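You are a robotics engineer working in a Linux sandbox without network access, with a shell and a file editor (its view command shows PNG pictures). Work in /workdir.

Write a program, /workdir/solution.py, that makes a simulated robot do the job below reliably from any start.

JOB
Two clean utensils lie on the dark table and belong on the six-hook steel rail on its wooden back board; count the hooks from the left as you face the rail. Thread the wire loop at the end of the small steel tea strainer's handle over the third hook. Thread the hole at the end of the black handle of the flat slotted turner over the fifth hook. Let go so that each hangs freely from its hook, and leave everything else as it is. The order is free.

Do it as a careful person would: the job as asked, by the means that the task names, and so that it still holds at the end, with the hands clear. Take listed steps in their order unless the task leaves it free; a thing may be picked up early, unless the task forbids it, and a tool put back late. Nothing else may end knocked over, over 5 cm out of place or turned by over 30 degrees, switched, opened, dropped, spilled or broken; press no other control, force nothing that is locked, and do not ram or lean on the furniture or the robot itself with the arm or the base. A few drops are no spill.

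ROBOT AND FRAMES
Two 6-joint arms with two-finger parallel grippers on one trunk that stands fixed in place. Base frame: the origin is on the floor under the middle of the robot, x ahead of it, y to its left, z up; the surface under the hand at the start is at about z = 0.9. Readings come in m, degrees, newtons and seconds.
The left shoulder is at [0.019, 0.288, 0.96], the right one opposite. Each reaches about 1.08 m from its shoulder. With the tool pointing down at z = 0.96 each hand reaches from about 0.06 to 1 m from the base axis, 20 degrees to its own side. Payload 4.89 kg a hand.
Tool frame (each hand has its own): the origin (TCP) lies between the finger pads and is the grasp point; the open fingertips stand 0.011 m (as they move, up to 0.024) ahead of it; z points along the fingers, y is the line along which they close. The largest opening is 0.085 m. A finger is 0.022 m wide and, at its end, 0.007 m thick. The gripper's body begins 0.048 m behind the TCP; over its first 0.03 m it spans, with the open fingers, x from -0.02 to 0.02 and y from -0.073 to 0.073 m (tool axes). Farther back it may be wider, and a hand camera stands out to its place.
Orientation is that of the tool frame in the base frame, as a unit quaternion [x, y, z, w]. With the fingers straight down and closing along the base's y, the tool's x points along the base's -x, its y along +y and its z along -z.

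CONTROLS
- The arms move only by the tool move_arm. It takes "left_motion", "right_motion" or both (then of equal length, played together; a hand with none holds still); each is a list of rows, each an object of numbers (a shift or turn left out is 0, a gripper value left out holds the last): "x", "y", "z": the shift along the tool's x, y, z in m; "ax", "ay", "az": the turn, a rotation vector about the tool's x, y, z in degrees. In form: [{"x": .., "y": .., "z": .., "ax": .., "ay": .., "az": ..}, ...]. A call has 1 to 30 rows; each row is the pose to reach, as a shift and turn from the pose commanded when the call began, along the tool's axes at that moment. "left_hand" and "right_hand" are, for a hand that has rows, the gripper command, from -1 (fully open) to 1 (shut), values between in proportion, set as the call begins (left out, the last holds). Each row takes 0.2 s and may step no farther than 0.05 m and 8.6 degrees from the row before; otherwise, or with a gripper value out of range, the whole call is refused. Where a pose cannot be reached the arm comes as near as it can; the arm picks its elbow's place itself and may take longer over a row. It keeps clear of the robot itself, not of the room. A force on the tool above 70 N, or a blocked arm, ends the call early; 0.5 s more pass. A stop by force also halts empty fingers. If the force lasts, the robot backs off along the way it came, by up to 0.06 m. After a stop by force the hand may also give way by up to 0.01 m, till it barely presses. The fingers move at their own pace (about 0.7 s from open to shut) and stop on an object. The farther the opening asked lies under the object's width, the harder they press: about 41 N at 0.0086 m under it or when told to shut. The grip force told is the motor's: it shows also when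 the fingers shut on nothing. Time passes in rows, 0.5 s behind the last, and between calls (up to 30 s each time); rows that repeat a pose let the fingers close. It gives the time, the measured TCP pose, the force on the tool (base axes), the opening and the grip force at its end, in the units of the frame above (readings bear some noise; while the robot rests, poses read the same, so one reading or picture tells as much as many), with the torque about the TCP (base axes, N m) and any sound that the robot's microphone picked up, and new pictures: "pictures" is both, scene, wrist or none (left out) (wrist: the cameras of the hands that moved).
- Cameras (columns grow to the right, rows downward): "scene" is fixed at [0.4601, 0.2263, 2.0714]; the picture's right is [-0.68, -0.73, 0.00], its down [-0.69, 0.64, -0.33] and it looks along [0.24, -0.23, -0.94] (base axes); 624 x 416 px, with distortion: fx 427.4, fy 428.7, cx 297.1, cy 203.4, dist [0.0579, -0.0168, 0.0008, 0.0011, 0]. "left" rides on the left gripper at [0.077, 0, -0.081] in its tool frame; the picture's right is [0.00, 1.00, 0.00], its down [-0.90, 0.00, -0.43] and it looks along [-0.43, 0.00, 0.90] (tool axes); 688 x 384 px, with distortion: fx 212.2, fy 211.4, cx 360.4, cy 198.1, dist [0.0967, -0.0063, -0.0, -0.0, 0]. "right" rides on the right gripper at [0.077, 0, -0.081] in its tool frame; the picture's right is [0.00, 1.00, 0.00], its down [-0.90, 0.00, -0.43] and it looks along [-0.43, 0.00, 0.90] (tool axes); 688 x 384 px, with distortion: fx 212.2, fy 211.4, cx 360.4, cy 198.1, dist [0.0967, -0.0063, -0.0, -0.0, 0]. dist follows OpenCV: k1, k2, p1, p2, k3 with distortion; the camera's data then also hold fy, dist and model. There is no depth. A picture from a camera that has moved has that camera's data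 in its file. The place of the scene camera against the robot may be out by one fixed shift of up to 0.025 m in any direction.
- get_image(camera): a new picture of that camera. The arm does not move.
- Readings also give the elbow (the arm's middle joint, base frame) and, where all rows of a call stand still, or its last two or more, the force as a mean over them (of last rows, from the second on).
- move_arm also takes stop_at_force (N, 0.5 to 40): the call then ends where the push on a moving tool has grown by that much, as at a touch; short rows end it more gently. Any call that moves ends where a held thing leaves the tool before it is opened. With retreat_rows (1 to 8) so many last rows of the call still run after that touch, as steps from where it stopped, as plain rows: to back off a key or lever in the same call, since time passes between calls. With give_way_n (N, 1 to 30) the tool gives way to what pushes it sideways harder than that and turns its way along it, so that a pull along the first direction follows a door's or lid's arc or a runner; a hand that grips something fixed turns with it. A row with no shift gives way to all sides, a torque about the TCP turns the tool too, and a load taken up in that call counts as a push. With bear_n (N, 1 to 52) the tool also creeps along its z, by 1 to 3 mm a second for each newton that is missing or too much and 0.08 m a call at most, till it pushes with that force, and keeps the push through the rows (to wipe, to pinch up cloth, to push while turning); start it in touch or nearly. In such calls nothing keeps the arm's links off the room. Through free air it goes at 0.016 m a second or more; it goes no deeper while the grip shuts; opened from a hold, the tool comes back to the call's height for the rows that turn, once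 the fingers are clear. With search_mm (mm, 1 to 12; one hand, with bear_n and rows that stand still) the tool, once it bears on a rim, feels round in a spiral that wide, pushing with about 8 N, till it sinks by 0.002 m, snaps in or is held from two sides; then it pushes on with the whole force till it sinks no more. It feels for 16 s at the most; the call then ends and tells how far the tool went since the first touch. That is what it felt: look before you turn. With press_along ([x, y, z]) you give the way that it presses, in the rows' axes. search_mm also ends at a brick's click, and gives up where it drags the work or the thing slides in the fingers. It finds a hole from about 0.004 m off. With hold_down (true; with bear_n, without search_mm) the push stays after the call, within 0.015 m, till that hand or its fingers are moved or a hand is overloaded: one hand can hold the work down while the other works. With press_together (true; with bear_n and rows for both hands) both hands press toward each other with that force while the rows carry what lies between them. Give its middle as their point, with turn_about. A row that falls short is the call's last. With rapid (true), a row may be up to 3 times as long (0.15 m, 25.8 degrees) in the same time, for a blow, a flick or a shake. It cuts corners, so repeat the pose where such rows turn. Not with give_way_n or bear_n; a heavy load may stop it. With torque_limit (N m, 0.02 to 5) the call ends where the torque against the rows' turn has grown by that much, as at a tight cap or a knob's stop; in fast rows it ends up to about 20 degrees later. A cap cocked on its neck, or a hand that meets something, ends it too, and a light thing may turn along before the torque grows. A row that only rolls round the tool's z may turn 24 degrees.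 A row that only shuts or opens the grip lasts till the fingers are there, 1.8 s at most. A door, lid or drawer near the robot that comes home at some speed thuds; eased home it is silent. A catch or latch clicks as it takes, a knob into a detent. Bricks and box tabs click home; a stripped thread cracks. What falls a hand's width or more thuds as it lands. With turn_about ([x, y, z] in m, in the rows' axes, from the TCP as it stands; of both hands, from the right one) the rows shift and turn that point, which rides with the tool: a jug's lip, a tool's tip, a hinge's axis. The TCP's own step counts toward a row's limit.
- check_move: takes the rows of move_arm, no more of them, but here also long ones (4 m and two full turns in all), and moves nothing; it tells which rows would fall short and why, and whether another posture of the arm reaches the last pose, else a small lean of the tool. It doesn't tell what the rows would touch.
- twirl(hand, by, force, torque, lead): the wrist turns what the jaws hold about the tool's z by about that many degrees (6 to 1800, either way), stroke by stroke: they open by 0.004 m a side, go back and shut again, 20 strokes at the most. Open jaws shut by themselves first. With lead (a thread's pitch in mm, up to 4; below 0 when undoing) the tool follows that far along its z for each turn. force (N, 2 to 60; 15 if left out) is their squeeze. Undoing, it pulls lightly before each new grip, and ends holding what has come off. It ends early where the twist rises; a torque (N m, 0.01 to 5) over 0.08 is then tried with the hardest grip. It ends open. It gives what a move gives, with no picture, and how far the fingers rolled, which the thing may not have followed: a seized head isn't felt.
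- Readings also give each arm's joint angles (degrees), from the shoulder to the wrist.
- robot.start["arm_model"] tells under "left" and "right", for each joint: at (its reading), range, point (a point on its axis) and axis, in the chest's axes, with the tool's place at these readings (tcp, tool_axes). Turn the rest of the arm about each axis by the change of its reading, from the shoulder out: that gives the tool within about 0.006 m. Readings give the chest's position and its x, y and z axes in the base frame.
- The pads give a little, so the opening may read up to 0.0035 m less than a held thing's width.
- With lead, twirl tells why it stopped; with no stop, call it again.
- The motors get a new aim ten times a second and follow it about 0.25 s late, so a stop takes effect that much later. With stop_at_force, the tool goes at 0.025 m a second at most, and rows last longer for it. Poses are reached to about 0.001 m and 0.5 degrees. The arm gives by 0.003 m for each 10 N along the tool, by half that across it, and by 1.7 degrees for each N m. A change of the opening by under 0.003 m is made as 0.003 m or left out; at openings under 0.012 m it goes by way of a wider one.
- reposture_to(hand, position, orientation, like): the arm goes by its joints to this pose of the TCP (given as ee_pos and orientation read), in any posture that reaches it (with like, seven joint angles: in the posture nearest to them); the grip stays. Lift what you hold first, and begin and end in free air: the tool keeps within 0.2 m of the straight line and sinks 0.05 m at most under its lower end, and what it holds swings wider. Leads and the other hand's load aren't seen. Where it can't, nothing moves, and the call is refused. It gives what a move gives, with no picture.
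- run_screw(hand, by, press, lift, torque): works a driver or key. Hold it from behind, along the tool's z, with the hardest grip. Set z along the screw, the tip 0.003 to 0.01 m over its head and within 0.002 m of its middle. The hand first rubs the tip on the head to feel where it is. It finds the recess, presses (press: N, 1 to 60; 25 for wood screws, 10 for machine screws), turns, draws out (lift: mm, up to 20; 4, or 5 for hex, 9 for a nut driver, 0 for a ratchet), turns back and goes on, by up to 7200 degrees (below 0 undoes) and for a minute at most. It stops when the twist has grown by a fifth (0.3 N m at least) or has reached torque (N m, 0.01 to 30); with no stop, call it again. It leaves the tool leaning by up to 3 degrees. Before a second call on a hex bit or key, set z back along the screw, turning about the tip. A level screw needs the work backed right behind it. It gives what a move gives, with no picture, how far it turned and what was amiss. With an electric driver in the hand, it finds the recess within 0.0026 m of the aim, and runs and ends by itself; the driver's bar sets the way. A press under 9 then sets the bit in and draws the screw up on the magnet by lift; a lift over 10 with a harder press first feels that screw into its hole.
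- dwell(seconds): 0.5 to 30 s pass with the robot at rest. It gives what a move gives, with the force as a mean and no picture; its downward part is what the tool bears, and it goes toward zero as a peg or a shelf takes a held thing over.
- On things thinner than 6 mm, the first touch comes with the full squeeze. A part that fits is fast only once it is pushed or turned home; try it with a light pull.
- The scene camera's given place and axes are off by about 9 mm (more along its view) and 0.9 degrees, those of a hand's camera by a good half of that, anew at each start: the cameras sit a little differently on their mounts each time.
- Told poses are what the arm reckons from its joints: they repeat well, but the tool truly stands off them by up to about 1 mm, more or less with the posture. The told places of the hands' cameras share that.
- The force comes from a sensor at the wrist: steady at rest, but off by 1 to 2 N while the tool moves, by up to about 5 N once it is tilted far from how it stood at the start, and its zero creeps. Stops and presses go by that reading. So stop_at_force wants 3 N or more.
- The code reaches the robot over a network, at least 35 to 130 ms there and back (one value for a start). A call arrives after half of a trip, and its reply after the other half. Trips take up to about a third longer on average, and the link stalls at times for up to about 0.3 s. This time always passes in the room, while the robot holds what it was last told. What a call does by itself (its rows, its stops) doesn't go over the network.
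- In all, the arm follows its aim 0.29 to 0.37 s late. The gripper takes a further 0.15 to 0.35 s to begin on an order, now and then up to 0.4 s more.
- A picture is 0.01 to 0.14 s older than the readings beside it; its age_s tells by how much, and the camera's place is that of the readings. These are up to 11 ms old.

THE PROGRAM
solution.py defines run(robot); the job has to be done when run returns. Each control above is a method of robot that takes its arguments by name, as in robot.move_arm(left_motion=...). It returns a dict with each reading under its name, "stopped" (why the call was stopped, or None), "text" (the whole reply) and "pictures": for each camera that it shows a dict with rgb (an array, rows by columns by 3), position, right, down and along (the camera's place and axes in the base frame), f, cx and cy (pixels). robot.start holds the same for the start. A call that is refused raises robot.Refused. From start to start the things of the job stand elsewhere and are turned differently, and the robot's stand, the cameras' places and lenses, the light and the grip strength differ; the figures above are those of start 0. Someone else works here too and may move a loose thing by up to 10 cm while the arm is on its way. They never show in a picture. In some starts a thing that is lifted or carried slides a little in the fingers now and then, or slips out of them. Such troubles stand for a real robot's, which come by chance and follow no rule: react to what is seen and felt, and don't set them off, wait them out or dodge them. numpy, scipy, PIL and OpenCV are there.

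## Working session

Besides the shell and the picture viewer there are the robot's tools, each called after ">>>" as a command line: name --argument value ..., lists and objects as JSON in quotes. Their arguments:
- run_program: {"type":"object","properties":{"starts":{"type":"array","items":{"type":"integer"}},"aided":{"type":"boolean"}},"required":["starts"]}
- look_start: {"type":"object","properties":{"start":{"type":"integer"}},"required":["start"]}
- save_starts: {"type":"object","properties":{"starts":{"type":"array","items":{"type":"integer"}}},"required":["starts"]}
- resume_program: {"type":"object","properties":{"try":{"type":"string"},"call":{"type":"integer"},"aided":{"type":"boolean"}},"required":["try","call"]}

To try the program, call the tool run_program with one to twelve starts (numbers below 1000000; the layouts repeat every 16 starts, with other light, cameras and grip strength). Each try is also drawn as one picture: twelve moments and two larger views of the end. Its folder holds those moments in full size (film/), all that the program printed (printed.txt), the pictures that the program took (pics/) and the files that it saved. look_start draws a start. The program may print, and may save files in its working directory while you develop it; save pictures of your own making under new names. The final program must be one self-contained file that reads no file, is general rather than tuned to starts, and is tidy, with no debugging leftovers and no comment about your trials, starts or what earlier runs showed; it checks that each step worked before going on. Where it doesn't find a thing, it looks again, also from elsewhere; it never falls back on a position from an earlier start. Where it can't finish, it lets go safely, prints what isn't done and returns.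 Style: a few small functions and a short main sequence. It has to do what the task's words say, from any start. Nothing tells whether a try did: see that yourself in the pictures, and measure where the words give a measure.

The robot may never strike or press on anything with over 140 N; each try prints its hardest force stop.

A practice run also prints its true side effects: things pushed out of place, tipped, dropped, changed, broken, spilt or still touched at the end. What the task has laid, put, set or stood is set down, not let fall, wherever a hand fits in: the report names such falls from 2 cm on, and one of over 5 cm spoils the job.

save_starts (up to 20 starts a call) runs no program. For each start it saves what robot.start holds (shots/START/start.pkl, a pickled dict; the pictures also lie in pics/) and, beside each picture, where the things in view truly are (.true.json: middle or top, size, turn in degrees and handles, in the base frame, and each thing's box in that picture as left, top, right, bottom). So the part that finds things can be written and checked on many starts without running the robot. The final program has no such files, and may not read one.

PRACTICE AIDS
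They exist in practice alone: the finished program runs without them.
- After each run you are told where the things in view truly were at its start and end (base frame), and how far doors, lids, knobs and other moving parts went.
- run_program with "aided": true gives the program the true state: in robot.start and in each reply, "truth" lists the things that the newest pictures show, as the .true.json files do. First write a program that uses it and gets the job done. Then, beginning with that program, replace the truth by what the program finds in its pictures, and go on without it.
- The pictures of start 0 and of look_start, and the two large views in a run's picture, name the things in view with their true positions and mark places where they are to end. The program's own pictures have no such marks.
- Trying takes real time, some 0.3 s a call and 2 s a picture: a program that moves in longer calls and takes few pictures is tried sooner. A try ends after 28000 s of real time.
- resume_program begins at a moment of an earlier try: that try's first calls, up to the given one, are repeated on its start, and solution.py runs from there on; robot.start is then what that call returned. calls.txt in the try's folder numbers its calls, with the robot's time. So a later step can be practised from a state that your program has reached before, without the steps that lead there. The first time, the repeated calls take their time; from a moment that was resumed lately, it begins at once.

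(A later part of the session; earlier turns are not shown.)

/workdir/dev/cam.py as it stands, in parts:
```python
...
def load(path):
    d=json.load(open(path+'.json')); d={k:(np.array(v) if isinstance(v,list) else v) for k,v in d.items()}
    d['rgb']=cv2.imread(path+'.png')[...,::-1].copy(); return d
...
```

View /workdir/view/a.png

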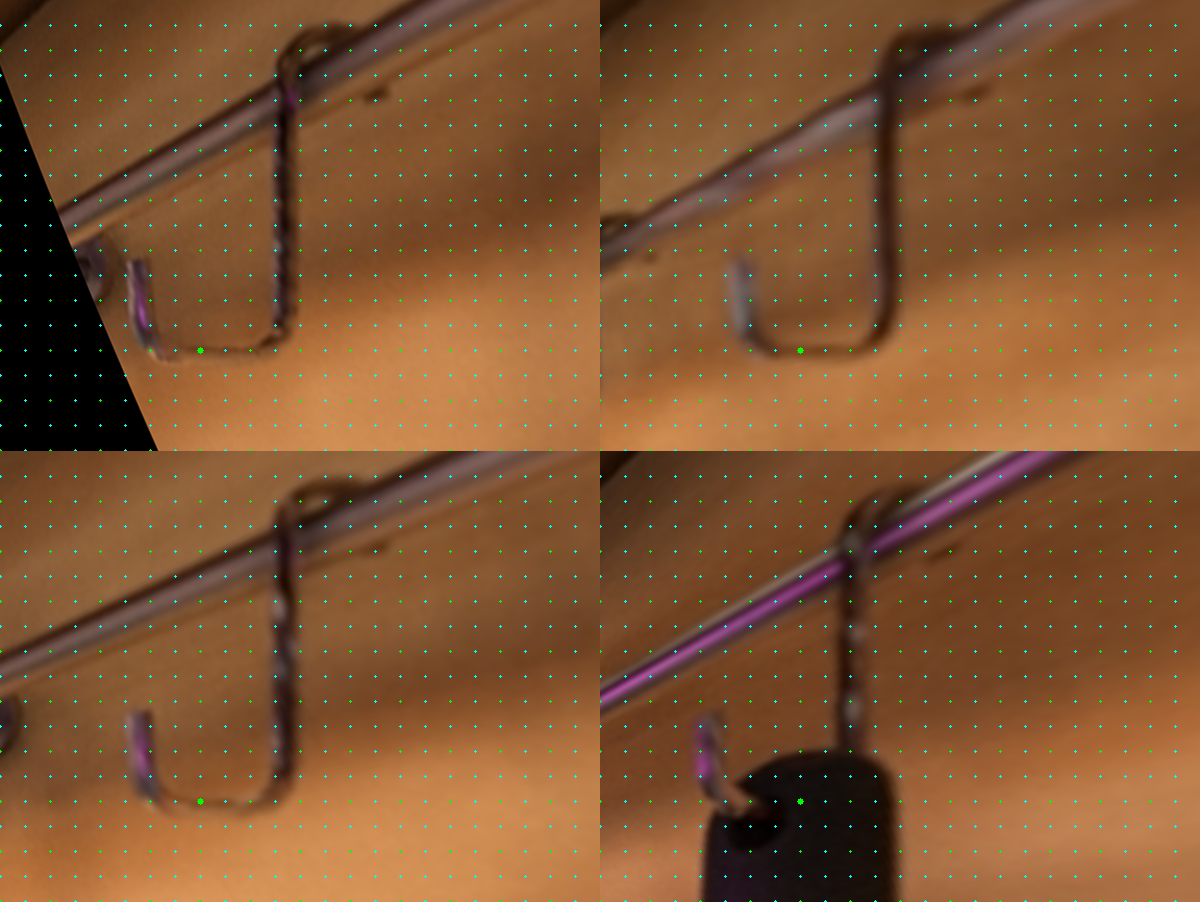

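```bash
cd /workdir && cat > dev/core.py <<'EOF'
import itertools, pickle
import cv2
import numpy as np
from scipy.optimize import least_squares, minimize
from scipy.spatial.transform import Rotation

UP = np.array([0.0, 0.0, 1.0])

def unit(v):
    return v / np.linalg.norm(v, axis=-1, keepdims=True)

def shift(x=0.0, y=0.0, z=0.0):
    T = np.eye(4); T[:3, 3] = x, y, z
    return T

def turn(x=0.0, y=0.0, z=0.0):
    T = np.eye(4); T[:3, :3] = Rotation.from_rotvec([x, y, z], degrees=True).as_matrix()
    return T

def to_pose(v):
    return shift(*v[:3]) @ turn(*v[3:6])

def to_vector(T):
    return np.r_[T[:3, 3], Rotation.from_matrix(T[:3, :3]).as_rotvec(degrees=True)]

def apply(T, X):
    return np.asarray(X) @ T[:3, :3].T + T[:3, 3]

inv = np.linalg.inv

def hand_pose(place, heading, lean):
    """Fingers down with the camera toward heading, then leant toward that heading."""
    return shift(*place) @ turn(z=heading) @ turn(y=-lean) @ turn(x=180)

def heading_of(T):
    return np.degrees(np.arctan2(T[0, 1], -T[1, 1]))

CAM = shift(0.077, 0, -0.081) @ turn(y=-25.5) @ turn(z=90)

def looking(target, heading, lean, dist):
    """Tool pose whose camera looks at target from dist, its axis lean degrees from vertical."""
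    T = hand_pose((0, 0, 0), heading, lean + 25.5)
    C = T @ CAM
    return shift(*(np.asarray(target) - apply(C, [0, 0, dist]))) @ T

class View:
    def __init__(self, p, tool):
        self.rgb, self.tool = p['rgb'], tool
        self.K = np.array([[p['f'], 0, p['cx']], [0, p['fy'], p['cy']], [0, 0, 1.0]])
        self.dist = np.array(p['dist'], float)
        self.told = shift(*p['position'])
        self.told[:3, :3] = Rotation.from_matrix(np.c_[p['right'], p['down'], p['along']]).as_matrix()
        self.pose = self.told
    def pixels(self, X):
        c = apply(inv(self.pose), X)
        z = np.maximum(c[..., 2], 1e-3)
        x, y = c[..., 0] / z, c[..., 1] / z
        r = x * x + y * y
        q = np.minimum(r, 5.0)
        g = 1 + self.dist[0] * q + self.dist[1] * q * q
        return np.stack([x * g * self.K[0, 0] + self.K[0, 2], y * g * self.K[1, 1] + self.K[1, 2]], -1)
    def rays(self, uv):
        n = cv2.undistortPointsIter(np.array(uv, float).reshape(-1, 1, 2), self.K, self.dist, None, None, (3, 40, 1e-8))[:, 0]
        return unit(np.c_[n, np.ones(len(n))])

LOG = []
class Arm:
    def __init__(self, robot, side):
        self.robot, self.side = robot, side
        self.read = robot.start
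        self.aim = self.pose()
        self.mount = np.eye(4)
        self.base = np.array(robot.start['arm_model'][side]['point'][0][:2]) if 'arm_model' in robot.start else np.array([0.06, 0.42 if side == 'left' else -0.42])
    def get(self, name):
        return np.array(self.read[f'{self.side}_{name}'])
    def pose(self):
        T = shift(*self.get('ee_pos'))
        T[:3, :3] = Rotation.from_quat(self.get('orientation')).as_matrix()
        return T
    def follow(self, poses, grip=None, **options):
        for k in range(0, len(poses), 30):
            part = poses[k:k + 30]
            rows = [dict(zip(('x', 'y', 'z', 'ax', 'ay', 'az'), to_vector(inv(self.aim) @ T).tolist())) for T in part]
            args = {f'{self.side}_motion': rows, **options}
            if grip is not None:
                args[f'{self.side}_hand'] = float(np.clip(1 - grip / 0.0425, -1, 1))
            self.read = self.robot.move_arm(**args)
            miss = to_vector(inv(part[-1]) @ self.pose())
            self.say(miss)
            if self.read['stopped'] or np.linalg.norm(miss[:3]) > 0.012 or np.linalg.norm(miss[3:]) > 3:
                self.aim = self.pose()
                return False
            self.aim = part[-1]
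        return True
    def say(self, miss):
        print(f"{self.side[0]} t={self.read['time']} p={self.get('ee_pos')} miss={np.round(miss[:3] * 1000, 1)} {np.round(miss[3:], 2)} q={self.get('joint angles')[[0,1,3,4,5,6]]} F={self.get('contact_force')} T={self.get('ft_torque')} w={self.get('grip_width')} {self.read['stopped'] or ''}")
    def wound(self, T):
        """Heading of T, unwrapped to the window in which the last joint can hold it."""
        d = apply(T, [0, 0, -0.242])[:2] - self.base
        arm = np.degrees(np.arctan2(d[1], d[0]) + np.arcsin(min(1, 0.1333 / np.linalg.norm(d))) * np.sign(self.base[1]))
        return arm + (heading_of(T) - arm) % 360
    def path(self, goal, step=0.04, twist=8.0, start=None):
        start = self.aim if start is None else start
        h0, h1 = self.wound(start), self.wound(goal)
        A, B = turn(z=-h0) @ start, turn(z=-h1) @ goal
        w = to_vector(inv(A) @ B)[3:]
        d = goal[:3, 3] - start[:3, 3]
        n = int(np.ceil(max(np.linalg.norm(d) / step, (abs(h1 - h0) + np.linalg.norm(w)) / twist, 1)))
        poses = []
        for t in np.arange(1, n + 1) / n:
            T = turn(z=h0 + t * (h1 - h0)) @ A @ turn(*(t * w))
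            T[:3, 3] = start[:3, 3] + t * d
            poses.append(T)
        return poses
    def go(self, goal, grip=None, step=0.04, twist=8.0, rest=1, **options):
        return self.follow(self.path(goal, step, twist) + [goal] * rest, grip, **options)
    def look(self, tag=''):
        r = self.robot.get_image(camera=self.side)
        view = View(r['pictures'][self.side], self.pose())
        view.pose = view.told @ self.mount
        LOG.append(dict(tag=tag, side=self.side, pic=r['pictures'][self.side], tool=self.pose(), truth=r.get('truth'), w=float(self.get('grip_width')), mount=self.mount))
        pickle.dump(LOG[-1], open(f'v{len(LOG):03d}_{tag}.pkl', 'wb'))
        return view
EOF
cat dev/core.py > solution.py && cat >> solution.py <<'EOF'

def run(robot):
    np.set_printoptions(suppress=True, linewidth=200)
    L, R = Arm(robot, 'left'), Arm(robot, 'right')
    T = {t['name']: t for t in robot.start['truth']}
    h3 = np.array(T['third utensil rail hook']['top']); h5 = np.array(T['fifth utensil rail hook']['top'])
    R.go(hand_pose((0.3, -0.45, 1.3), 180, 0))
    for arm, nm in ((L, 'tea strainer'), (R, 'turner')):
        t = T[nm]; c = np.array(t['centre']); hd = t['yaw'] + 180; u = apply(turn(z=hd), [1, 0, 0])
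        for h in (180, 90, 45, 270, 315):
            arm.go(looking([0.48, 0.12, 0.9], h, 0, 0.3), rest=0)
            for k in range(2):
                arm.read = robot.dwell(seconds=0.5); arm.say(to_vector(inv(arm.aim) @ arm.pose()))
            arm.look('cal')
        m = c + u * (t['size'][0] / 2 - 0.07); m[2] = 0.91
        for dh, lean, d in ((0, 0, 0.17), (0, 30, 0.17), (60, 35, 0.17), (-60, 35, 0.17)):
            arm.go(looking(m, hd + dh, lean, d), rest=2); arm.look('obj')
        if arm is L:
            L.go(hand_pose((0.3, 0.3, 1.2), 180, 0))
            L.go(hand_pose((0.25, 0.55, 1.3), 180, 0))
    R.go(hand_pose((0.45, -0.05, 1.2), 270, 0))
    R.go(hand_pose((0.5, -0.15, 1.3), 360, 40))
    for y, lean, z, d in ((-0.1, 60, 1.38, 0.3), (0.0, 60, 1.38, 0.3), (0.035, 35, 1.38, 0.16), (-0.035, 35, 1.38, 0.16)):
        R.go(looking(h5 + [-0.02, y, 0.015], -2, lean - 10, d), rest=2); R.look('rail')
EOF
```

```text
(no output)
```

>>> run_program --starts '[0]' --aided true

```text
start 0: the program ran to its end; ended at 100 s after 69 calls; force stops 1, the hardest at 88 N; side effects: none; picture: runs/005_start0/film.png
truly, at the start (base frame, m): tea strainer middle [0.435, 0.083, 0.924], turned 61.0 degrees; third utensil rail hook top [0.874, 0.129, 1.365], turned -92.0 degrees; turner middle [0.569, 0.161, 0.91], turned 88.0 degrees; fifth utensil rail hook top [0.866, -0.071, 1.365], turned -92.0 degrees
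truly, at the end (base frame, m): tea strainer middle [0.492, 0.079, 0.924], turned 83.0 degrees; third utensil rail hook top [0.874, 0.129, 1.365], turned -92.0 degrees; turner middle [0.569, 0.161, 0.91], turned 88.0 degrees; fifth utensil rail hook top [0.866, -0.071, 1.365], turned -92.0 degrees; flax rusk middle [0.858, -0.03, 1.549], turned -57.0 degrees; flax rusk middle [0.86, -0.026, 1.566], turned -40.0 degrees; topping jar middle [0.857, -0.029, 1.581], turned -92.0 degrees; flax rusk middle [0.859, -0.029, 1.583], turned -162.0 degrees; topping jar clasp middle [0.811, -0.027, 1.621], turned to 0.0 degrees (shut 0.0, open 100.0); topping jar lid middle [0.857, -0.029, 1.633], turned to -0.0 degrees (shut 0.0, open 125.0); beet dressing pump knob middle [0.836, -0.18, 1.157], slid to -0.0 (shut 0.0, open 0.04); hemp rusk middle [0.865, 0.139, 1.566], turned -154.0 degrees; topping jar middle [0.866, 0.14, 1.581], turned -92.0 degrees; hemp rusk middle [0.868, 0.141, 1.583], turned 180.0 degrees; topping jar clasp middle [0.82, 0.142, 1.621], turned to 0.0 degrees (shut 0.0, open 100.0); topping jar lid middle [0.866, 0.14, 1.633], turned to -0.0 degrees (shut 0.0, open 125.0)
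truly, parts that move: dressing mixer head slides from 0 (shut) to 128 (open) mm: 0 at the start, 0 to 0 on the way, 0 at the end; napkins drawer slides from 0 (shut) to 334 (open) mm: -0 at the start, -0 to -0 on the way, -0 at the end; beet dressing pump knob slides from 0 (shut) to 40 (open) mm: -0 at the start, -0 to -0 on the way, -0 at the end; vinaigrette pump knob slides from 0 (shut) to 40 (open) mm: -0 at the start, -0 to -0 on the way, -0 at the end; topping jar clasp turns from 0 (shut) to 100 (open) degrees: 0 at the start, 0 to 0 on the way, 0 at the end; topping jar lid turns from 0 (shut) to 125 (open) degrees: -0 at the start, -0 to -0 on the way, -0 at the end; topping jar clasp turns from 0 (shut) to 100 (open) degrees: 0 at the start, 0 to 0 on the way, 0 at the end; topping jar lid turns from 0 (shut) to 125 (open) degrees: -0 at the start, -0 to -0 on the way, -0 at the end
s=[-0.5  0.1  0.7] [0.08 0.25 0.02] q=[ 48.7  47.7  27.7  55.5 106.7 -38.4] F=[-3.9 -0.6  0.1] T=[ 0.08 -0.47  0.21] w=0.0851 
r t=73.9 p=[0.4551 0.1439 1.0935] miss=[0.  0.7 0.3] [-0.13  0.09 -0.16] q=[ 52.5  29.6  62.   88.  115.4 -81.9] F=[-2.8 -0.5 -0.9] T=[ 0.03 -0.34  0.13] w=0.0851 
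r t=75.0 p=[0.4554 0.144  1.0934] miss=[0.1 0.4 0.4] [-0.15  0.08 -0.06] q=[ 52.4  29.7  61.9  88.  115.3 -81.8] F=[-2.9 -0.3 -1. ] T=[ 0.   -0.36  0.13] w=0.0851 
r t=76.0 p=[0.4554 0.144  1.0934] miss=[0.1 0.4 0.4] [-0.15  0.08 -0.06] q=[ 52.4  29.7  61.9  88.  115.3 -81.8] F=[-2.8 -0.4 -1.1] T=[ 0.   -0.35  0.14] w=0.0851 
r t=78.4 p=[0.5666 0.1021 0.9736] miss=[0.  0.3 0.2] [ 0.17  0.15 -0.22] q=[ 41.3  46.9  47.1  76.  108.5 -43.9] F=[-3.6 -0.4  0.2] T=[ 0.06 -0.41  0.19] w=0.0851 
r t=79.8 p=[0.5671 0.1191 0.9555] miss=[12.1  0.4  4.2] [  0.14 -10.5   -0.18] q=[ 45.4  71.8   4.4  40.  118.7 -33.2] F=[-5.5 -0.8  0.1] T=[ 0.09 -0.5   0.52] w=0.0851 
r t=82.9 p=[0.5121 0.1019 0.9436] miss=[ 1.7 -0.7  0.5] [-1.49 -0.31  1.16] q=[ 55.4  38.8  87.2 127.3 150.2 -91.3] F=[-4.5 -1.1 -3.5] T=[-0.19 -0.55  0.45] w=0.0851 
r t=85.1 p=[0.5593 0.099  0.9426] miss=[27.7 30.8 48.5] [ 58.54  -0.33 -33.43] q=[ 47.8  75.    4.8  30.3 129.8 -28.7] F=[-7.2 -1.1 -1.3] T=[-0.09 -0.43  0.86] w=0.0851 
r t=88.0 p=[ 0.4499 -0.0498  1.2008] miss=[-0.2  0.1 -0.8] [ 0.   -0.16 -0.  ] q=[ 29.    4.4  76.9  81.4  89.9 -61. ] F=[-0.1  0.1 -0.3] T=[-0.01  0.    0.  ] w=0.0851 
r t=92.2 p=[ 0.5002 -0.1493  1.3015] miss=[ 1.1 -0.7 -1. ] [-0.15 -0.01  0.07] q=[  23.7  -13.4   95.7  119.9  105.1 -161.3] F=[-1.7 -0.3 -3.1] T=[-0.01 -0.4   0.06] w=0.0851 
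r t=94.7 p=[ 0.6762 -0.1643  1.4785] miss=[ 0.7 -0.8  0.6] [-0.08 -0.2  -0.33] q=[  17.8    4.1   77.2  155.7  109.2 -175.1] F=[-2.9 -1.6 -5.1] T=[-0.04 -0.68  0.31] w=0.0851 
r t=96.5 p=[ 0.6759 -0.0639  1.4787] miss=[ 0.8 -1.2  0.2] [-0.13 -0.13 -0.08] q=[  29.    13.1   66.6  152.8  120.  -171.4] F=[-2.9 -1.  -5.3] T=[-0.07 -0.69  0.24] w=0.0851 
r t=98.3 p=[ 0.7903 -0.0348  1.4164] miss=[ 0.8  0.7 -2.7] [-0.42  0.95 -0.29] q=[  24.4   35.1   26.8  109.9  110.7 -163. ] F=[-2.8 -0.5 -2.8] T=[ 0.   -0.44  0.12] w=0.0851 stopped in row 6 (right hand): the force on the tool passed its limit at 88 N (the readings are from after the stop); the commanded pose is now the measured one
r t=99.8 p=[ 0.7908 -0.1033  1.4139] miss=[-0.9 -0.8 -0.8] [-0.41  1.2  -0.03] q=[  18.7   26.4   41.6  117.7  106.5 -166.7] F=[-8.2  1.9 -4.6] T=[-0.32 -1.2   0.13] w=0.0851
```

```bash
cd /workdir && head -22 runs/005_start0/printed.txt | cut -c1-150; ls runs/005_start0 | tr '\n' ' '; cat > dev/off.py <<'EOF'
import sys,glob,pickle; sys.path.insert(0,'/workdir/dev')
from core import *
np.set_printoptions(precision=3,suppress=True,linewidth=170)
def views(run,tag='*',side=None):
    out=[]
    for f in sorted(glob.glob(f'/workdir/runs/{run}*/v*_{tag}.pkl')):
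        d=pickle.load(open(f,'rb'))
        if side and d['side']!=side: continue
        v=View(d['pic'],d['tool']); v.pose=v.told@d['mount']; v.d=d; v.name=f.split('/')[-1][:-4]; out.append(v)
    return out
def sheet(path,ims,cols):
    H=max(i.shape[0] for i in ims); W=max(i.shape[1] for i in ims); rows=-(-len(ims)//cols)
    M=np.zeros((H*rows,W*cols,3),np.uint8)
    for k,i in enumerate(ims): M[k//cols*H:k//cols*H+i.shape[0],k%cols*W:k%cols*W+i.shape[1]]=i if i.ndim==3 else i[...,None]
    cv2.imwrite(path,M[...,::-1])
EOF
python3 - <<'EOF'
import sys; sys.path.insert(0,'/workdir/dev')
from off import *
V=views('005','obj','left')+views('005','rail')
sheet('/workdir/view/a.png',[v.rgb for v in V],2)
print(to_vector(inv(CAM)@inv(V[0].tool)@V[0].told))
EOF
```

```text
r t=2.7 p=[ 0.3001 -0.4503  1.3003] miss=[-0.1 -0.3 -0.3] [-0.23 -0.11 -0.  ] q=[-41.  -31.6  87.4  55.7  89.8 -41. ] F=[ 0.1  0.  -0.4] T=[ 0.    0.0
l t=5.3 p=[0.5147 0.1194 1.0933] miss=[-0.3 -0.6  0.4] [-0.05  0.27  0.22] q=[16.1 19.  72.2 66.3 83.1 14.4] F=[0.2 1.8 1.3] T=[-0.23 -0.08  0.14] w=0
l t=6.4 p=[0.5147 0.1194 1.0934] miss=[-0.2 -0.6  0.3] [-0.05  0.15  0.22] q=[16.1 18.9 72.3 66.5 83.2 14.4] F=[0.8 1.6 1.3] T=[-0.2   0.01  0.12] w=0
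l t=7.4 p=[0.5147 0.1194 1.0934] miss=[-0.2 -0.6  0.3] [-0.05  0.15  0.22] q=[16.1 18.9 72.3 66.5 83.1 14.4] F=[0.7 1.6 1. ] T=[-0.19  0.    0.12] w=0
l t=10.6 p=[0.4801 0.0851 1.0944] miss=[ 0.   0.1 -0.7] [-0.04 -0.02  0.16] q=[ 33.5  14.4  80.5  80.1 111.  -53.9] F=[-2.1  2.5  1.3] T=[-0.4 -0.3 -0
l t=11.6 p=[0.4801 0.0851 1.0945] miss=[ 0.1  0.1 -0.8] [ 0.08 -0.1   0.02] q=[ 33.5  14.4  80.5  80.1 110.9 -53.8] F=[-1.7  2.8  1.3] T=[-0.45 -0.24 
l t=12.7 p=[0.4801 0.0851 1.0945] miss=[ 0.1  0.1 -0.8] [ 0.08 -0.1   0.02] q=[ 33.5  14.4  80.5  80.1 110.9 -53.8] F=[-1.4  2.5  1.4] T=[-0.41 -0.2  
l t=14.6 p=[0.4556 0.0952 1.0939] miss=[-0.1  0.3 -0.2] [ 0.19 -0.02  0.07] q=[  35.9    1.6  100.1  105.8  115.2 -100.1] F=[-0.9  1.3 -0.2] T=[-0.16 
l t=15.6 p=[0.4557 0.0952 1.094 ] miss=[ 0.   0.4 -0.3] [ 0.22 -0.03 -0.04] q=[ 35.9   1.6 100.1 105.8 115.2 -99.9] F=[-1.3  1.6 -0.3] T=[-0.2  -0.17 
l t=16.6 p=[0.4558 0.0952 1.094 ] miss=[ 0.1  0.4 -0.2] [ 0.22 -0.03 -0.04] q=[ 35.9   1.6 100.1 105.8 115.2 -99.9] F=[-0.9  1.4 -0.2] T=[-0.18 -0.11 
l t=23.2 p=[0.4804 0.1544 1.094 ] miss=[ 0.3 -0.4 -0.1] [-0.18 -0.    0.04] q=[  3.7  -7.4 107.9 102.   64.6  94. ] F=[ 2.4 -1.2 -1.3] T=[ 0.07  0.31 
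l t=24.3 p=[0.4803 0.1543 1.094 ] miss=[ 0.4 -0.3 -0.1] [-0.27 -0.1   0.1 ] q=[  3.7  -7.4 107.8 102.   64.6  93.9] F=[ 2.1 -1.6 -1. ] T=[ 0.14  0.28 
l t=25.3 p=[0.4803 0.1543 1.094 ] miss=[ 0.4 -0.3 -0.1] [-0.27 -0.1   0.1 ] q=[  3.7  -7.4 107.8 102.   64.6  93.9] F=[ 2.4 -1.7 -1.3] T=[ 0.12  0.31 
l t=27.2 p=[0.4555 0.1444 1.0941] miss=[ 0.2  0.1 -0.3] [-0.08 -0.09 -0.09] q=[ 11.5 -16.1 119.8 125.2  76.3 149.2] F=[ 1.5 -1.7 -1.4] T=[ 0.15  0.17 
l t=28.3 p=[0.4556 0.1443 1.0942] miss=[ 0.4  0.1 -0.3] [-0.08 -0.09 -0.09] q=[ 11.5 -16.1 119.7 125.2  76.2 149.1] F=[ 1.3 -1.6 -0.9] T=[0.15 0.16 0.
l t=29.3 p=[0.4556 0.1443 1.0942] miss=[ 0.4  0.1 -0.3] [-0.08 -0.09 -0.09] q=[ 11.5 -16.1 119.7 125.2  76.2 149.1] F=[ 1.7 -1.5 -1.5] T=[ 0.12  0.19 
l t=32.4 p=[0.4414 0.0937 0.974 ] miss=[ 0.3 -0.4 -0.2] [ 0.05  0.15 -0.01] q=[ 12.7   3.4 113.8 109.6  65.5  72.1] F=[ 2.4 -0.7 -0.7] T=[ 0.05  0.34 
l t=34.4 p=[0.4545 0.1172 0.9481] miss=[ 0.5 -0.5  0.3] [-0.11  0.17 -0.08] q=[ -0.6  12.6 113.5  90.1  44.3  44.8] F=[ 4.6 -1.5 -1.3] T=[-0.02  0.48 
l t=37.0 p=[0.3949 0.1193 0.9432] miss=[ 1.8 -3.4  1.5] [-3.34 -0.2   2.1 ] q=[ -4.9   4.5 159.  197.1  36.6 129.4] F=[ 4.4 -3.  -3.4] T=[-0.18  0.2  
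l t=41.1 p=[0.4893 0.0647 0.9418] miss=[-0.5 -0.2  0.2] [0.18 0.33 0.04] q=[18.1 43.8 64.2 48.6 73.1  9.5] F=[1.7 3.4 2.1] T=[-0.23 -0.13  0.49] w=0.0
l t=44.0 p=[0.3004 0.2991 1.2001] miss=[-0.4 -0.9 -0.1] [ 0.    0.11 -0.34] q=[ -3.2 -33.8 104.6  70.7  90.   -2.8] F=[ 0.7 -0.1  0.3] T=[0.   0.1  0.
l t=46.2 p=[0.2501 0.5495 1.3004] miss=[-0.1 -0.5 -0.4] [ 0.    0.23 -0.34] q=[-69.6 -33.1  87.8  54.6  90.2 -69.3] F=[-0.1  0.2 -0.2] T=[-0.03 -0.01 
calls.txt film film.png pics printed.txt solution.py v001_cal.pkl v002_cal.pkl v003_cal.pkl v004_cal.pkl v005_cal.pkl v006_obj.pkl v007_obj.pkl v008_obj.pkl v009_obj.pkl v010_cal.pkl v011_cal.pkl v012_cal.pkl v013_cal.pkl v014_cal.pkl v015_obj.pkl v016_obj.pkl v017_obj.pkl v018_obj.pkl v019_rail.pkl v020_rail.pkl v021_rail.pkl v022_rail.pkl [-0.001  0.002 -0.    -0.065 -0.021 -0.062]
```

View /workdir/view/a.png

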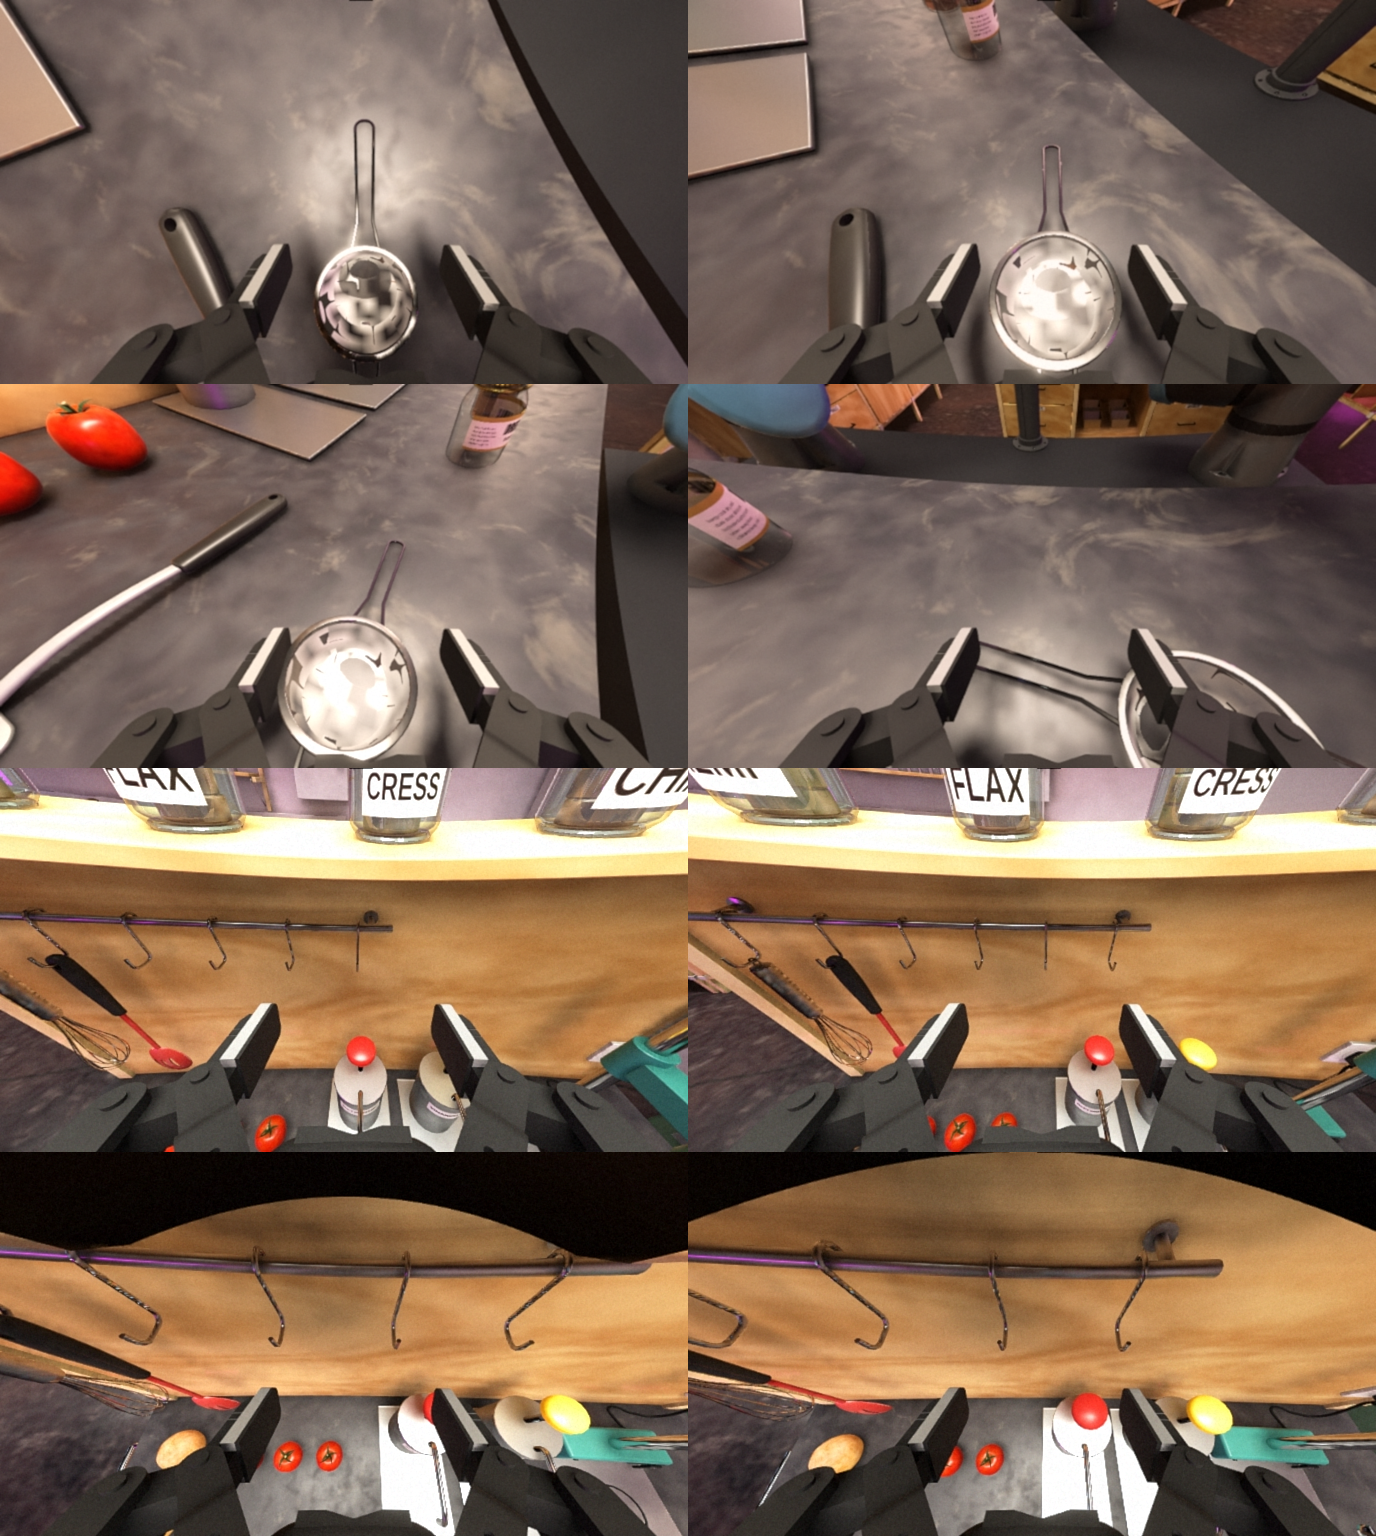

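```bash
cd /workdir && cat >> dev/core.py <<'EOF'

def sample(image, uv):
    uv = np.asarray(uv, np.float32)
    flat = uv if uv.ndim == 3 else uv.reshape(1, -1, 2)
    out = cv2.remap(image, flat, None, cv2.INTER_LINEAR)
    return out if uv.ndim == 3 else out.reshape(uv.shape[:-1] + image.shape[2:])

def grey(view):
    return cv2.cvtColor(view.rgb, cv2.COLOR_RGB2GRAY)

def on_level(pose, rays, z):
    d = rays @ pose[:3, :3].T
    return pose[:3, 3] + d * (z - pose[2, 3]) / d[:, 2:]

def calibrate(views, z0=0.9):
    sift = cv2.SIFT_create(contrastThreshold=0.015, enable_precise_upscale=True)
    marks = []
    for view in views:
        points, codes = sift.detectAndCompute(cv2.createCLAHE(3, (6, 4)).apply(grey(view)), None)
        marks.append((view.rays([p.pt for p in points]), codes))
    pairs = []
    for i, j in itertools.combinations(range(len(views)), 2):
        hits = [a for a, b in cv2.BFMatcher().knnMatch(marks[i][1], marks[j][1], k=2) if a.distance < 0.8 * b.distance]
        pairs.append((views[i].told, marks[i][0][[h.queryIdx for h in hits]], views[j].told, marks[j][0][[h.trainIdx for h in hits]]))
    def gaps(x):
        M = to_pose(x)
        return np.concatenate([on_level(P @ M, a, x[6]) - on_level(Q @ M, b, x[6]) for P, a, Q, b in pairs])[:, :2]
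    x = np.r_[np.zeros(6), z0]
    for reach in (0.05, 0.01, 0.003, 0.0015):
        near = np.linalg.norm(gaps(x), axis=1) < reach
        r = least_squares(lambda x: gaps(x)[near].ravel(), x, loss='cauchy', f_scale=reach / 4, x_scale=[1, 1, 1, 100, 100, 100, 1])
        x = r.x
    print('calib', near.sum(), len(near), np.round(x[:3] * 1000, 1), np.round(x[3:6], 2), round(x[6], 4), 'rms', np.round(np.sqrt(np.mean(r.fun ** 2)) * 1000, 2),
          'sd', np.round(np.sqrt(np.diag(np.linalg.inv(r.jac.T @ r.jac))) * 0.0004 * np.r_[[1000] * 3, 1, 1, 1, 1000], 2))
    return to_pose(x), x[6]
EOF
python3 - <<'EOF'
import sys; sys.path.insert(0,'/workdir/dev')
from off import *
for s in ('left','right'):
    V=views('005','cal',s); O=views('005','obj',s)
    calibrate(V); calibrate(V[:3]); calibrate([V[0],V[3],V[4]]); calibrate([V[0],V[1],V[3]]); calibrate(V+O[:2]);calibrate(V+O)
EOF
```

```text
calib 2719 2719 [  0.7  -1.9 128.5] [  7.   -13.83  42.09] 1.0722 rms 0.25 sd [0.01 0.01 5.73 1.6  1.45 2.19 5.73]
calib 689 689 [ 0.4 -1.8 76.6] [  -5.84   -1.31 -124.78] 1.1241 rms 0.24 sd [ 0.06  0.02 42.01 10.79  7.89  3.44 42.01]
calib 935 935 [ 0.8 -1.9 52.4] [13.08  5.34 57.  ] 1.1482 rms 0.16 sd [ 0.02  0.03 44.75  3.65 10.35  4.93 44.76]
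calib 718 718 [  0.8  -1.7 -72.8] [ 11.96 -10.71  59.32] 1.2734 rms 0.26 sd [ 0.02  0.04 42.68  3.73  5.3   3.39 42.67]
calib 1958 3908 [-1.3 -5.5 -5. ] [-0.45 -0.29 -0.07] 0.9 rms 0.53 sd [0.04 0.04 0.17 0.01 0.   0.03 0.16]
calib 2075 5245 [-1.3 -5.5 -5. ] [-0.45 -0.29 -0.11] 0.9 rms 0.53 sd [0.04 0.04 0.12 0.01 0.   0.02 0.08]
calib 2067 2067 [ -0.2   1.4 205.6] [ -7.5    6.28 -11.12] 0.9952 rms 0.31 sd [0.01 0.01 8.51 2.48 2.39 2.56 8.51]
calib 722 722 [   0.2    1.6 -116.7] [-17.23   8.46 -60.23] 1.3176 rms 0.14 sd [ 0.02  0.02 23.15  7.44 10.39  6.16 23.15]
calib 505 505 [ -0.1   1.3 231.9] [  2.13  -3.35 -54.4 ] 0.969 rms 0.31 sd [ 0.07  0.07 41.94 13.43  5.22  4.29 41.94]
calib 608 608 [ -0.3   1.7 306.3] [  6.64  -8.52 -91.77] 0.8945 rms 0.29 sd [ 0.04  0.04 27.77 10.73  3.72  4.   27.77]
calib 905 3135 [ 1.3  3.5 -2.6] [ 0.    0.62 -0.57] 0.9007 rms 0.57 sd [0.05 0.06 0.45 0.01 0.01 0.07 0.37]
calib 938 4403 [ 1.3  3.4 -2.5] [ 0.    0.62 -0.57] 0.9005 rms 0.57 sd [0.05 0.06 0.29 0.01 0.01 0.05 0.23]
```

```bash
cd /workdir && python3 - <<'EOF'
s=open('dev/core.py').read()
i=s.index('def calibrate')
s=s[:i]+'''def calibrate(views, z0=0.9):
    sift = cv2.SIFT_create(contrastThreshold=0.015, enable_precise_upscale=True)
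    marks = []
    for view in views:
        points, codes = sift.detectAndCompute(cv2.createCLAHE(3, (6, 4)).apply(grey(view)), None)
        marks.append((view.rays([p.pt for p in points]), codes))
    pairs = []
    for i, j in itertools.combinations(range(len(views)), 2):
        hits = [a for a, b in cv2.BFMatcher().knnMatch(marks[i][1], marks[j][1], k=2) if a.distance < 0.8 * b.distance]
        a, b = marks[i][0][[h.queryIdx for h in hits]], marks[j][0][[h.trainIdx for h in hits]]
        moved = np.linalg.norm(a - b, axis=1) > 0.02
        pairs.append((views[i].told, a[moved], views[j].told, b[moved]))
    def gaps(x):
        M = to_pose(x)
        return np.concatenate([unit(apply(inv(Q @ M), on_level(P @ M, a, x[6]))) - b for P, a, Q, b in pairs])
    x = np.r_[np.zeros(6), z0]
    for reach in (0.12, 0.03, 0.01, 0.005):
        near = np.linalg.norm(gaps(x), axis=1) < reach
        r = least_squares(lambda x: gaps(x)[near].ravel(), x, loss='cauchy', f_scale=reach / 4, x_scale=[1, 1, 1, 100, 100, 100, 1])
        x = r.x
    print('calib', near.sum(), len(near), np.round(x[:3] * 1000, 1), np.round(x[3:6], 2), round(x[6], 4), 'rms px', np.round(np.sqrt(np.mean(r.fun ** 2)) * 212, 2),
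          'sd', np.round(np.sqrt(np.diag(np.linalg.inv(r.jac.T @ r.jac))) * 0.0015 * np.r_[[1000] * 3, 1, 1, 1, 1000], 2))
    return to_pose(x), x[6]
'''
open('dev/core.py','w').write(s)
EOF
cat >> dev/off.py <<'EOF'
def rect(v,F,ur,vr,res,grid=0.005):
    """picture on the xy plane of frame F"""
    u=np.arange(ur[0],ur[1],res); w=np.arange(vr[1],vr[0],-res)
    X=apply(F,np.stack(np.broadcast_arrays(u[None,:],w[:,None],0.0),-1))
    im=cv2.remap(v.rgb,v.pixels(X).astype(np.float32),None,cv2.INTER_CUBIC)
    if grid:
        for a in np.arange(np.ceil(ur[0]/grid),ur[1]/grid):
            for b in np.arange(np.ceil(vr[0]/grid),vr[1]/grid):
                cv2.circle(im,(int(round((a*grid-ur[0])/res)),int(round((vr[1]-b*grid)/res))),3 if a==0 and b==0 else 1,(0,255,0) if a%2==0 and b%2==0 else (0,255,255),-1)
    return im
EOF
python3 - <<'EOF'
import sys; sys.path.insert(0,'/workdir/dev')
from off import *
M={}
for s in ('left','right'):
    V=views('005','cal',s); O=views('005','obj',s)
    calibrate(V); calibrate(O); calibrate(V+O[:1]);  M[s]=calibrate(V+O)[0]
pickle.dump(M,open('/workdir/dev/m0.pkl','wb'))
V=views('005','cal','left')+views('005','obj','left')
for v in V: v.pose=v.told@M['left']
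F=shift(0.569,0.161,0.909)@turn(z=268)
ims=[rect(V[2],F,(-0.18,0.18),(-0.05,0.05),0.00028,0.01)]
F=shift(0.435,0.083,0.9225)@turn(z=241)@turn(y=14)
ims+=[rect(V[k],F,(-0.11,0.11),(-0.04,0.04),0.00028*22/36,0.01) for k in (5,7)]
sheet('/workdir/view/a.png',ims,1)
EOF
```

```text
calib 1862 2588 [  -9.4  -24.7 -474.6] [-0.45 -0.31  4.57] -0.1395 rms px 0.27 sd [  4.76  10.03 269.22   0.01   0.01   2.22 546.54]
calib 98 491 [-0.7 -5.9 -8.4] [-0.45 -0.47 -0.43] 0.9004 rms px 0.28 sd [ 0.44  0.56 25.45  0.08  0.12  0.11  1.47]
calib 2120 3195 [-1.2 -5.6 20.1] [-0.46 -0.3  -0.09] 0.8749 rms px 0.27 sd [ 0.05  0.06 11.31  0.01  0.01  0.05 11.3 ]
calib 2322 4719 [-1.2 -5.7 -5.3] [-0.47 -0.3  -0.12] 0.9002 rms px 0.28 sd [0.05 0.05 0.14 0.01 0.01 0.03 0.09]
calib 981 1857 [ 1.1  2.7 44.3] [ 0.04  0.59 -7.09] 0.9442 rms px 0.28 sd [ 0.11  0.13 12.77  0.02  0.01  2.78  8.4 ]
calib 44 425 [ 1.5  2.3 -5.8] [-0.17  0.62 -0.55] 0.9008 rms px 0.32 sd [0.94 0.77 1.09 0.16 0.22 0.12 0.61]
calib 1018 2305 [  1.3   3.5 -28. ] [ 0.01  0.61 -0.52] 0.9257 rms px 0.29 sd [ 0.06  0.1  11.48  0.02  0.01  0.08 11.48]
calib 1082 3873 [ 1.3  3.4 -3.1] [ 0.    0.61 -0.45] 0.9006 rms px 0.29 sd [0.06 0.09 0.32 0.02 0.01 0.05 0.25]
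```

View /workdir/view/a.png

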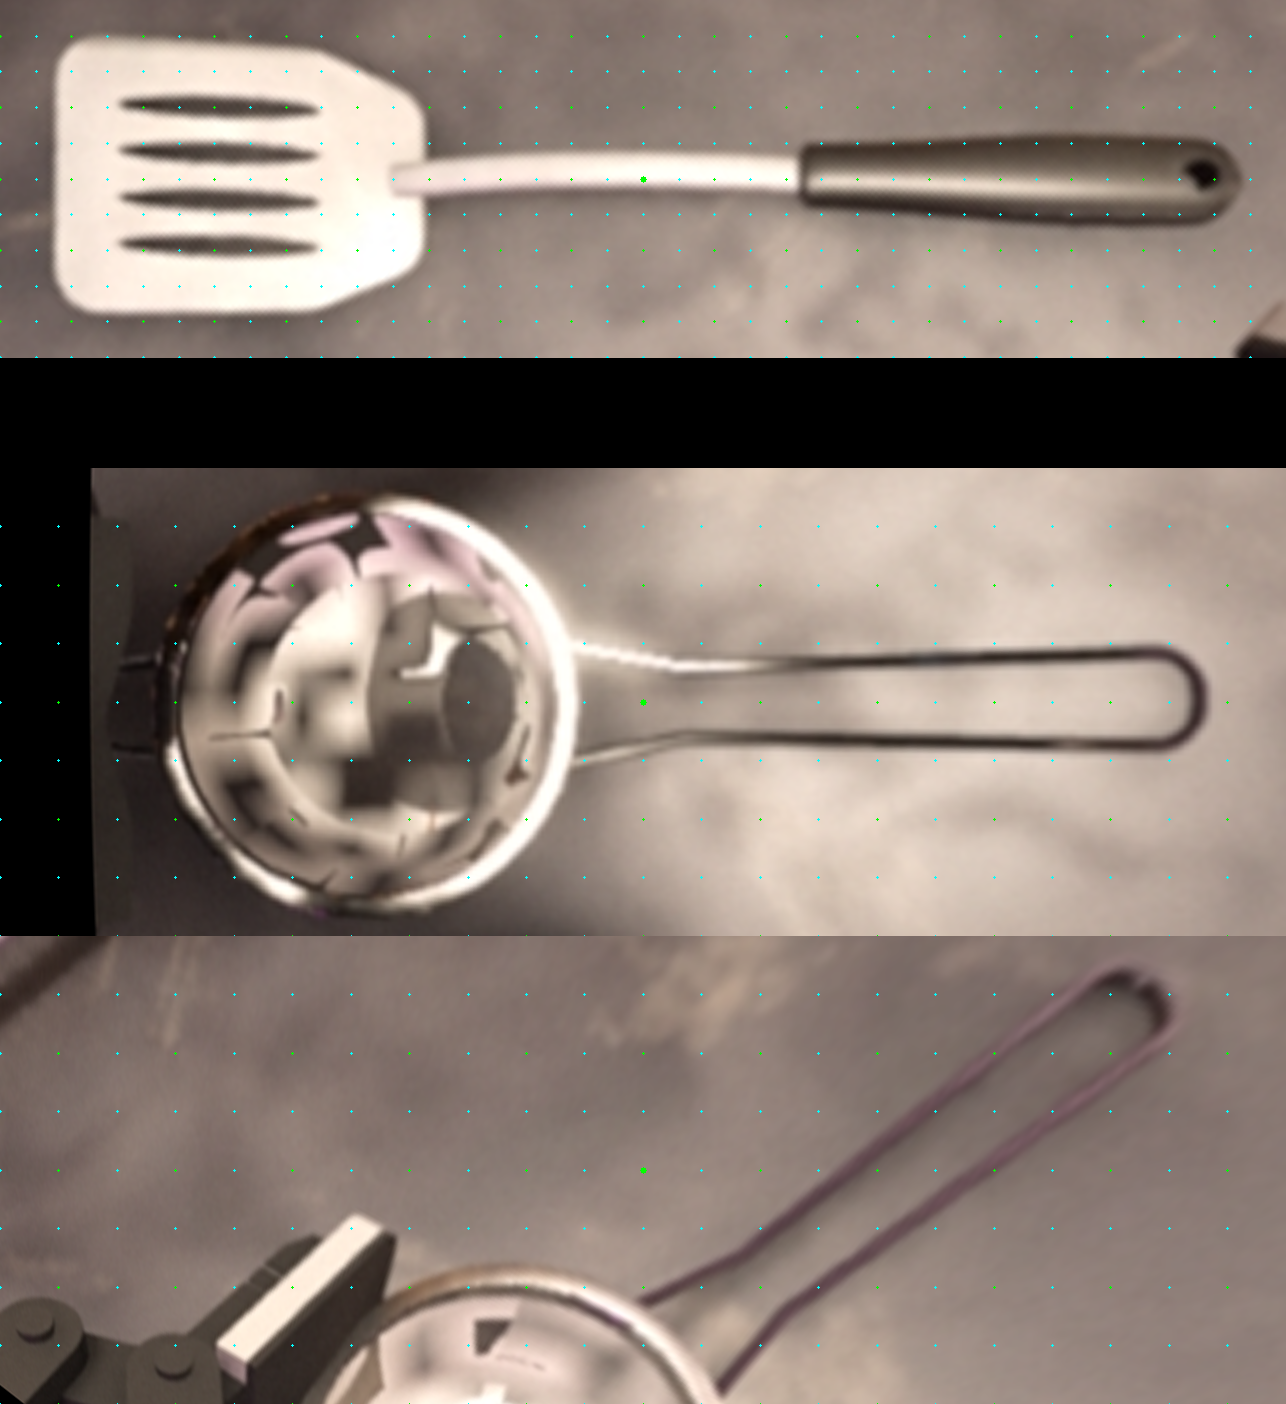

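```bash
cd /workdir && cat > dev/fitshape.py <<'EOF'
from off import *
M=pickle.load(open('/workdir/dev/m0.pkl','rb'))
def standout(v,k=21,blur=0.8,tau=0.25):
    im=v.rgb.astype(np.float32); bg=cv2.medianBlur(v.rgb,k).astype(np.float32)
    d=np.linalg.norm(im-bg,axis=2)/(np.linalg.norm(bg,axis=2)+30)
    return np.tanh(d/tau)
def arc(cx,cy,r,a0,a1,n=6):
    a=np.radians(np.linspace(a0,a1,n)); return np.c_[cx+r*np.cos(a),cy+r*np.sin(a)]
def resample(P,step):
    s=np.r_[0,np.cumsum(np.linalg.norm(np.diff(P,axis=0),axis=1))]
    t=np.linspace(0,s[-1],step); return np.stack([np.interp(t,s,c) for c in P.T],1)
def hook(H,r,W,r2,lean=0,top=0.045):
    P=np.vstack([resample(np.vstack([[[-lean,H]],arc(r,r,r,180,270),arc(W-r2,r2,r2,270,360)]),50),resample(np.array([[W,r2],[W,top]]),20)])
    return np.c_[P[:,0],0*P[:,0],P[:,1]]
if __name__=='__main__':
    V=views('005','rail')[2:]
    for v in V: v.pose=v.told@M['right']
    import calib, cam
    for f in ('005','006','007','009','010'):
        p=cam.load(f'/workdir/runs/004_start0/pics/{f}_right'); v=View(p,None); v.pose=v.told@M['right']; V.append(v)
    Fs=[standout(v) for v in V]
    def score(x,s,sel):
        F=shift(*x[:3])@turn(z=-2.2); X=apply(F,hook(0.018,*x[3:6],x[6])); 
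        return -np.mean([sample(B[i],V[i].pixels(X)).mean() for i in sel])
    for sel in ([0,1],[2,3,4,5,6],[0,1,2,3,4,5,6]):
        x=np.array([0.853,-0.0705,1.3635,0.007,0.029,0.007,0])
        for s in (3,1.8):
            B=[cv2.GaussianBlur(f,None,s) for f in Fs]
            r=minimize(lambda y:score(y/1000,s,sel),x*1000,method='Nelder-Mead',options=dict(initial_simplex=x*1000+np.vstack([np.zeros(7),np.eye(7)]),xatol=0.01,maxfev=3000)); x=r.x/1000
        print(sel,x*1000,r.fun)
    F=shift(*x[:3])@turn(z=-2.2); X=apply(F,hook(0.019,*x[3:6],x[6]))
    ims=[]
    for v,f in zip(V,Fs):
        uv=v.pixels(X); c=uv[:50].mean(0).astype(int); o=c-[32,40]
        for src in (v.rgb,):
            im=cv2.resize(src[o[1]:o[1]+70,o[0]:o[0]+64],None,fx=5,fy=5,interpolation=cv2.INTER_CUBIC)
            for p in (uv[::2]-o+0.5)*5: cv2.circle(im,tuple(p.astype(int)),1,(0,255,0),-1)
            ims.append(im)
    sheet('/workdir/view/a.png',ims,4)
EOF
cd dev && python3 fitshape.py
```

```text
[0, 1] [ 854.29  -70.7  1361.91   11.17   25.26    0.04    3.64] -0.7318249344825745
[2, 3, 4, 5, 6] [ 850.02  -69.58 1363.64   12.41   30.43   10.4    -0.6 ] -0.6799114346504211
[0, 1, 2, 3, 4, 5, 6] [ 851.13  -69.96 1363.7    10.35   28.8     8.81    0.61] -0.6792812347412109
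```

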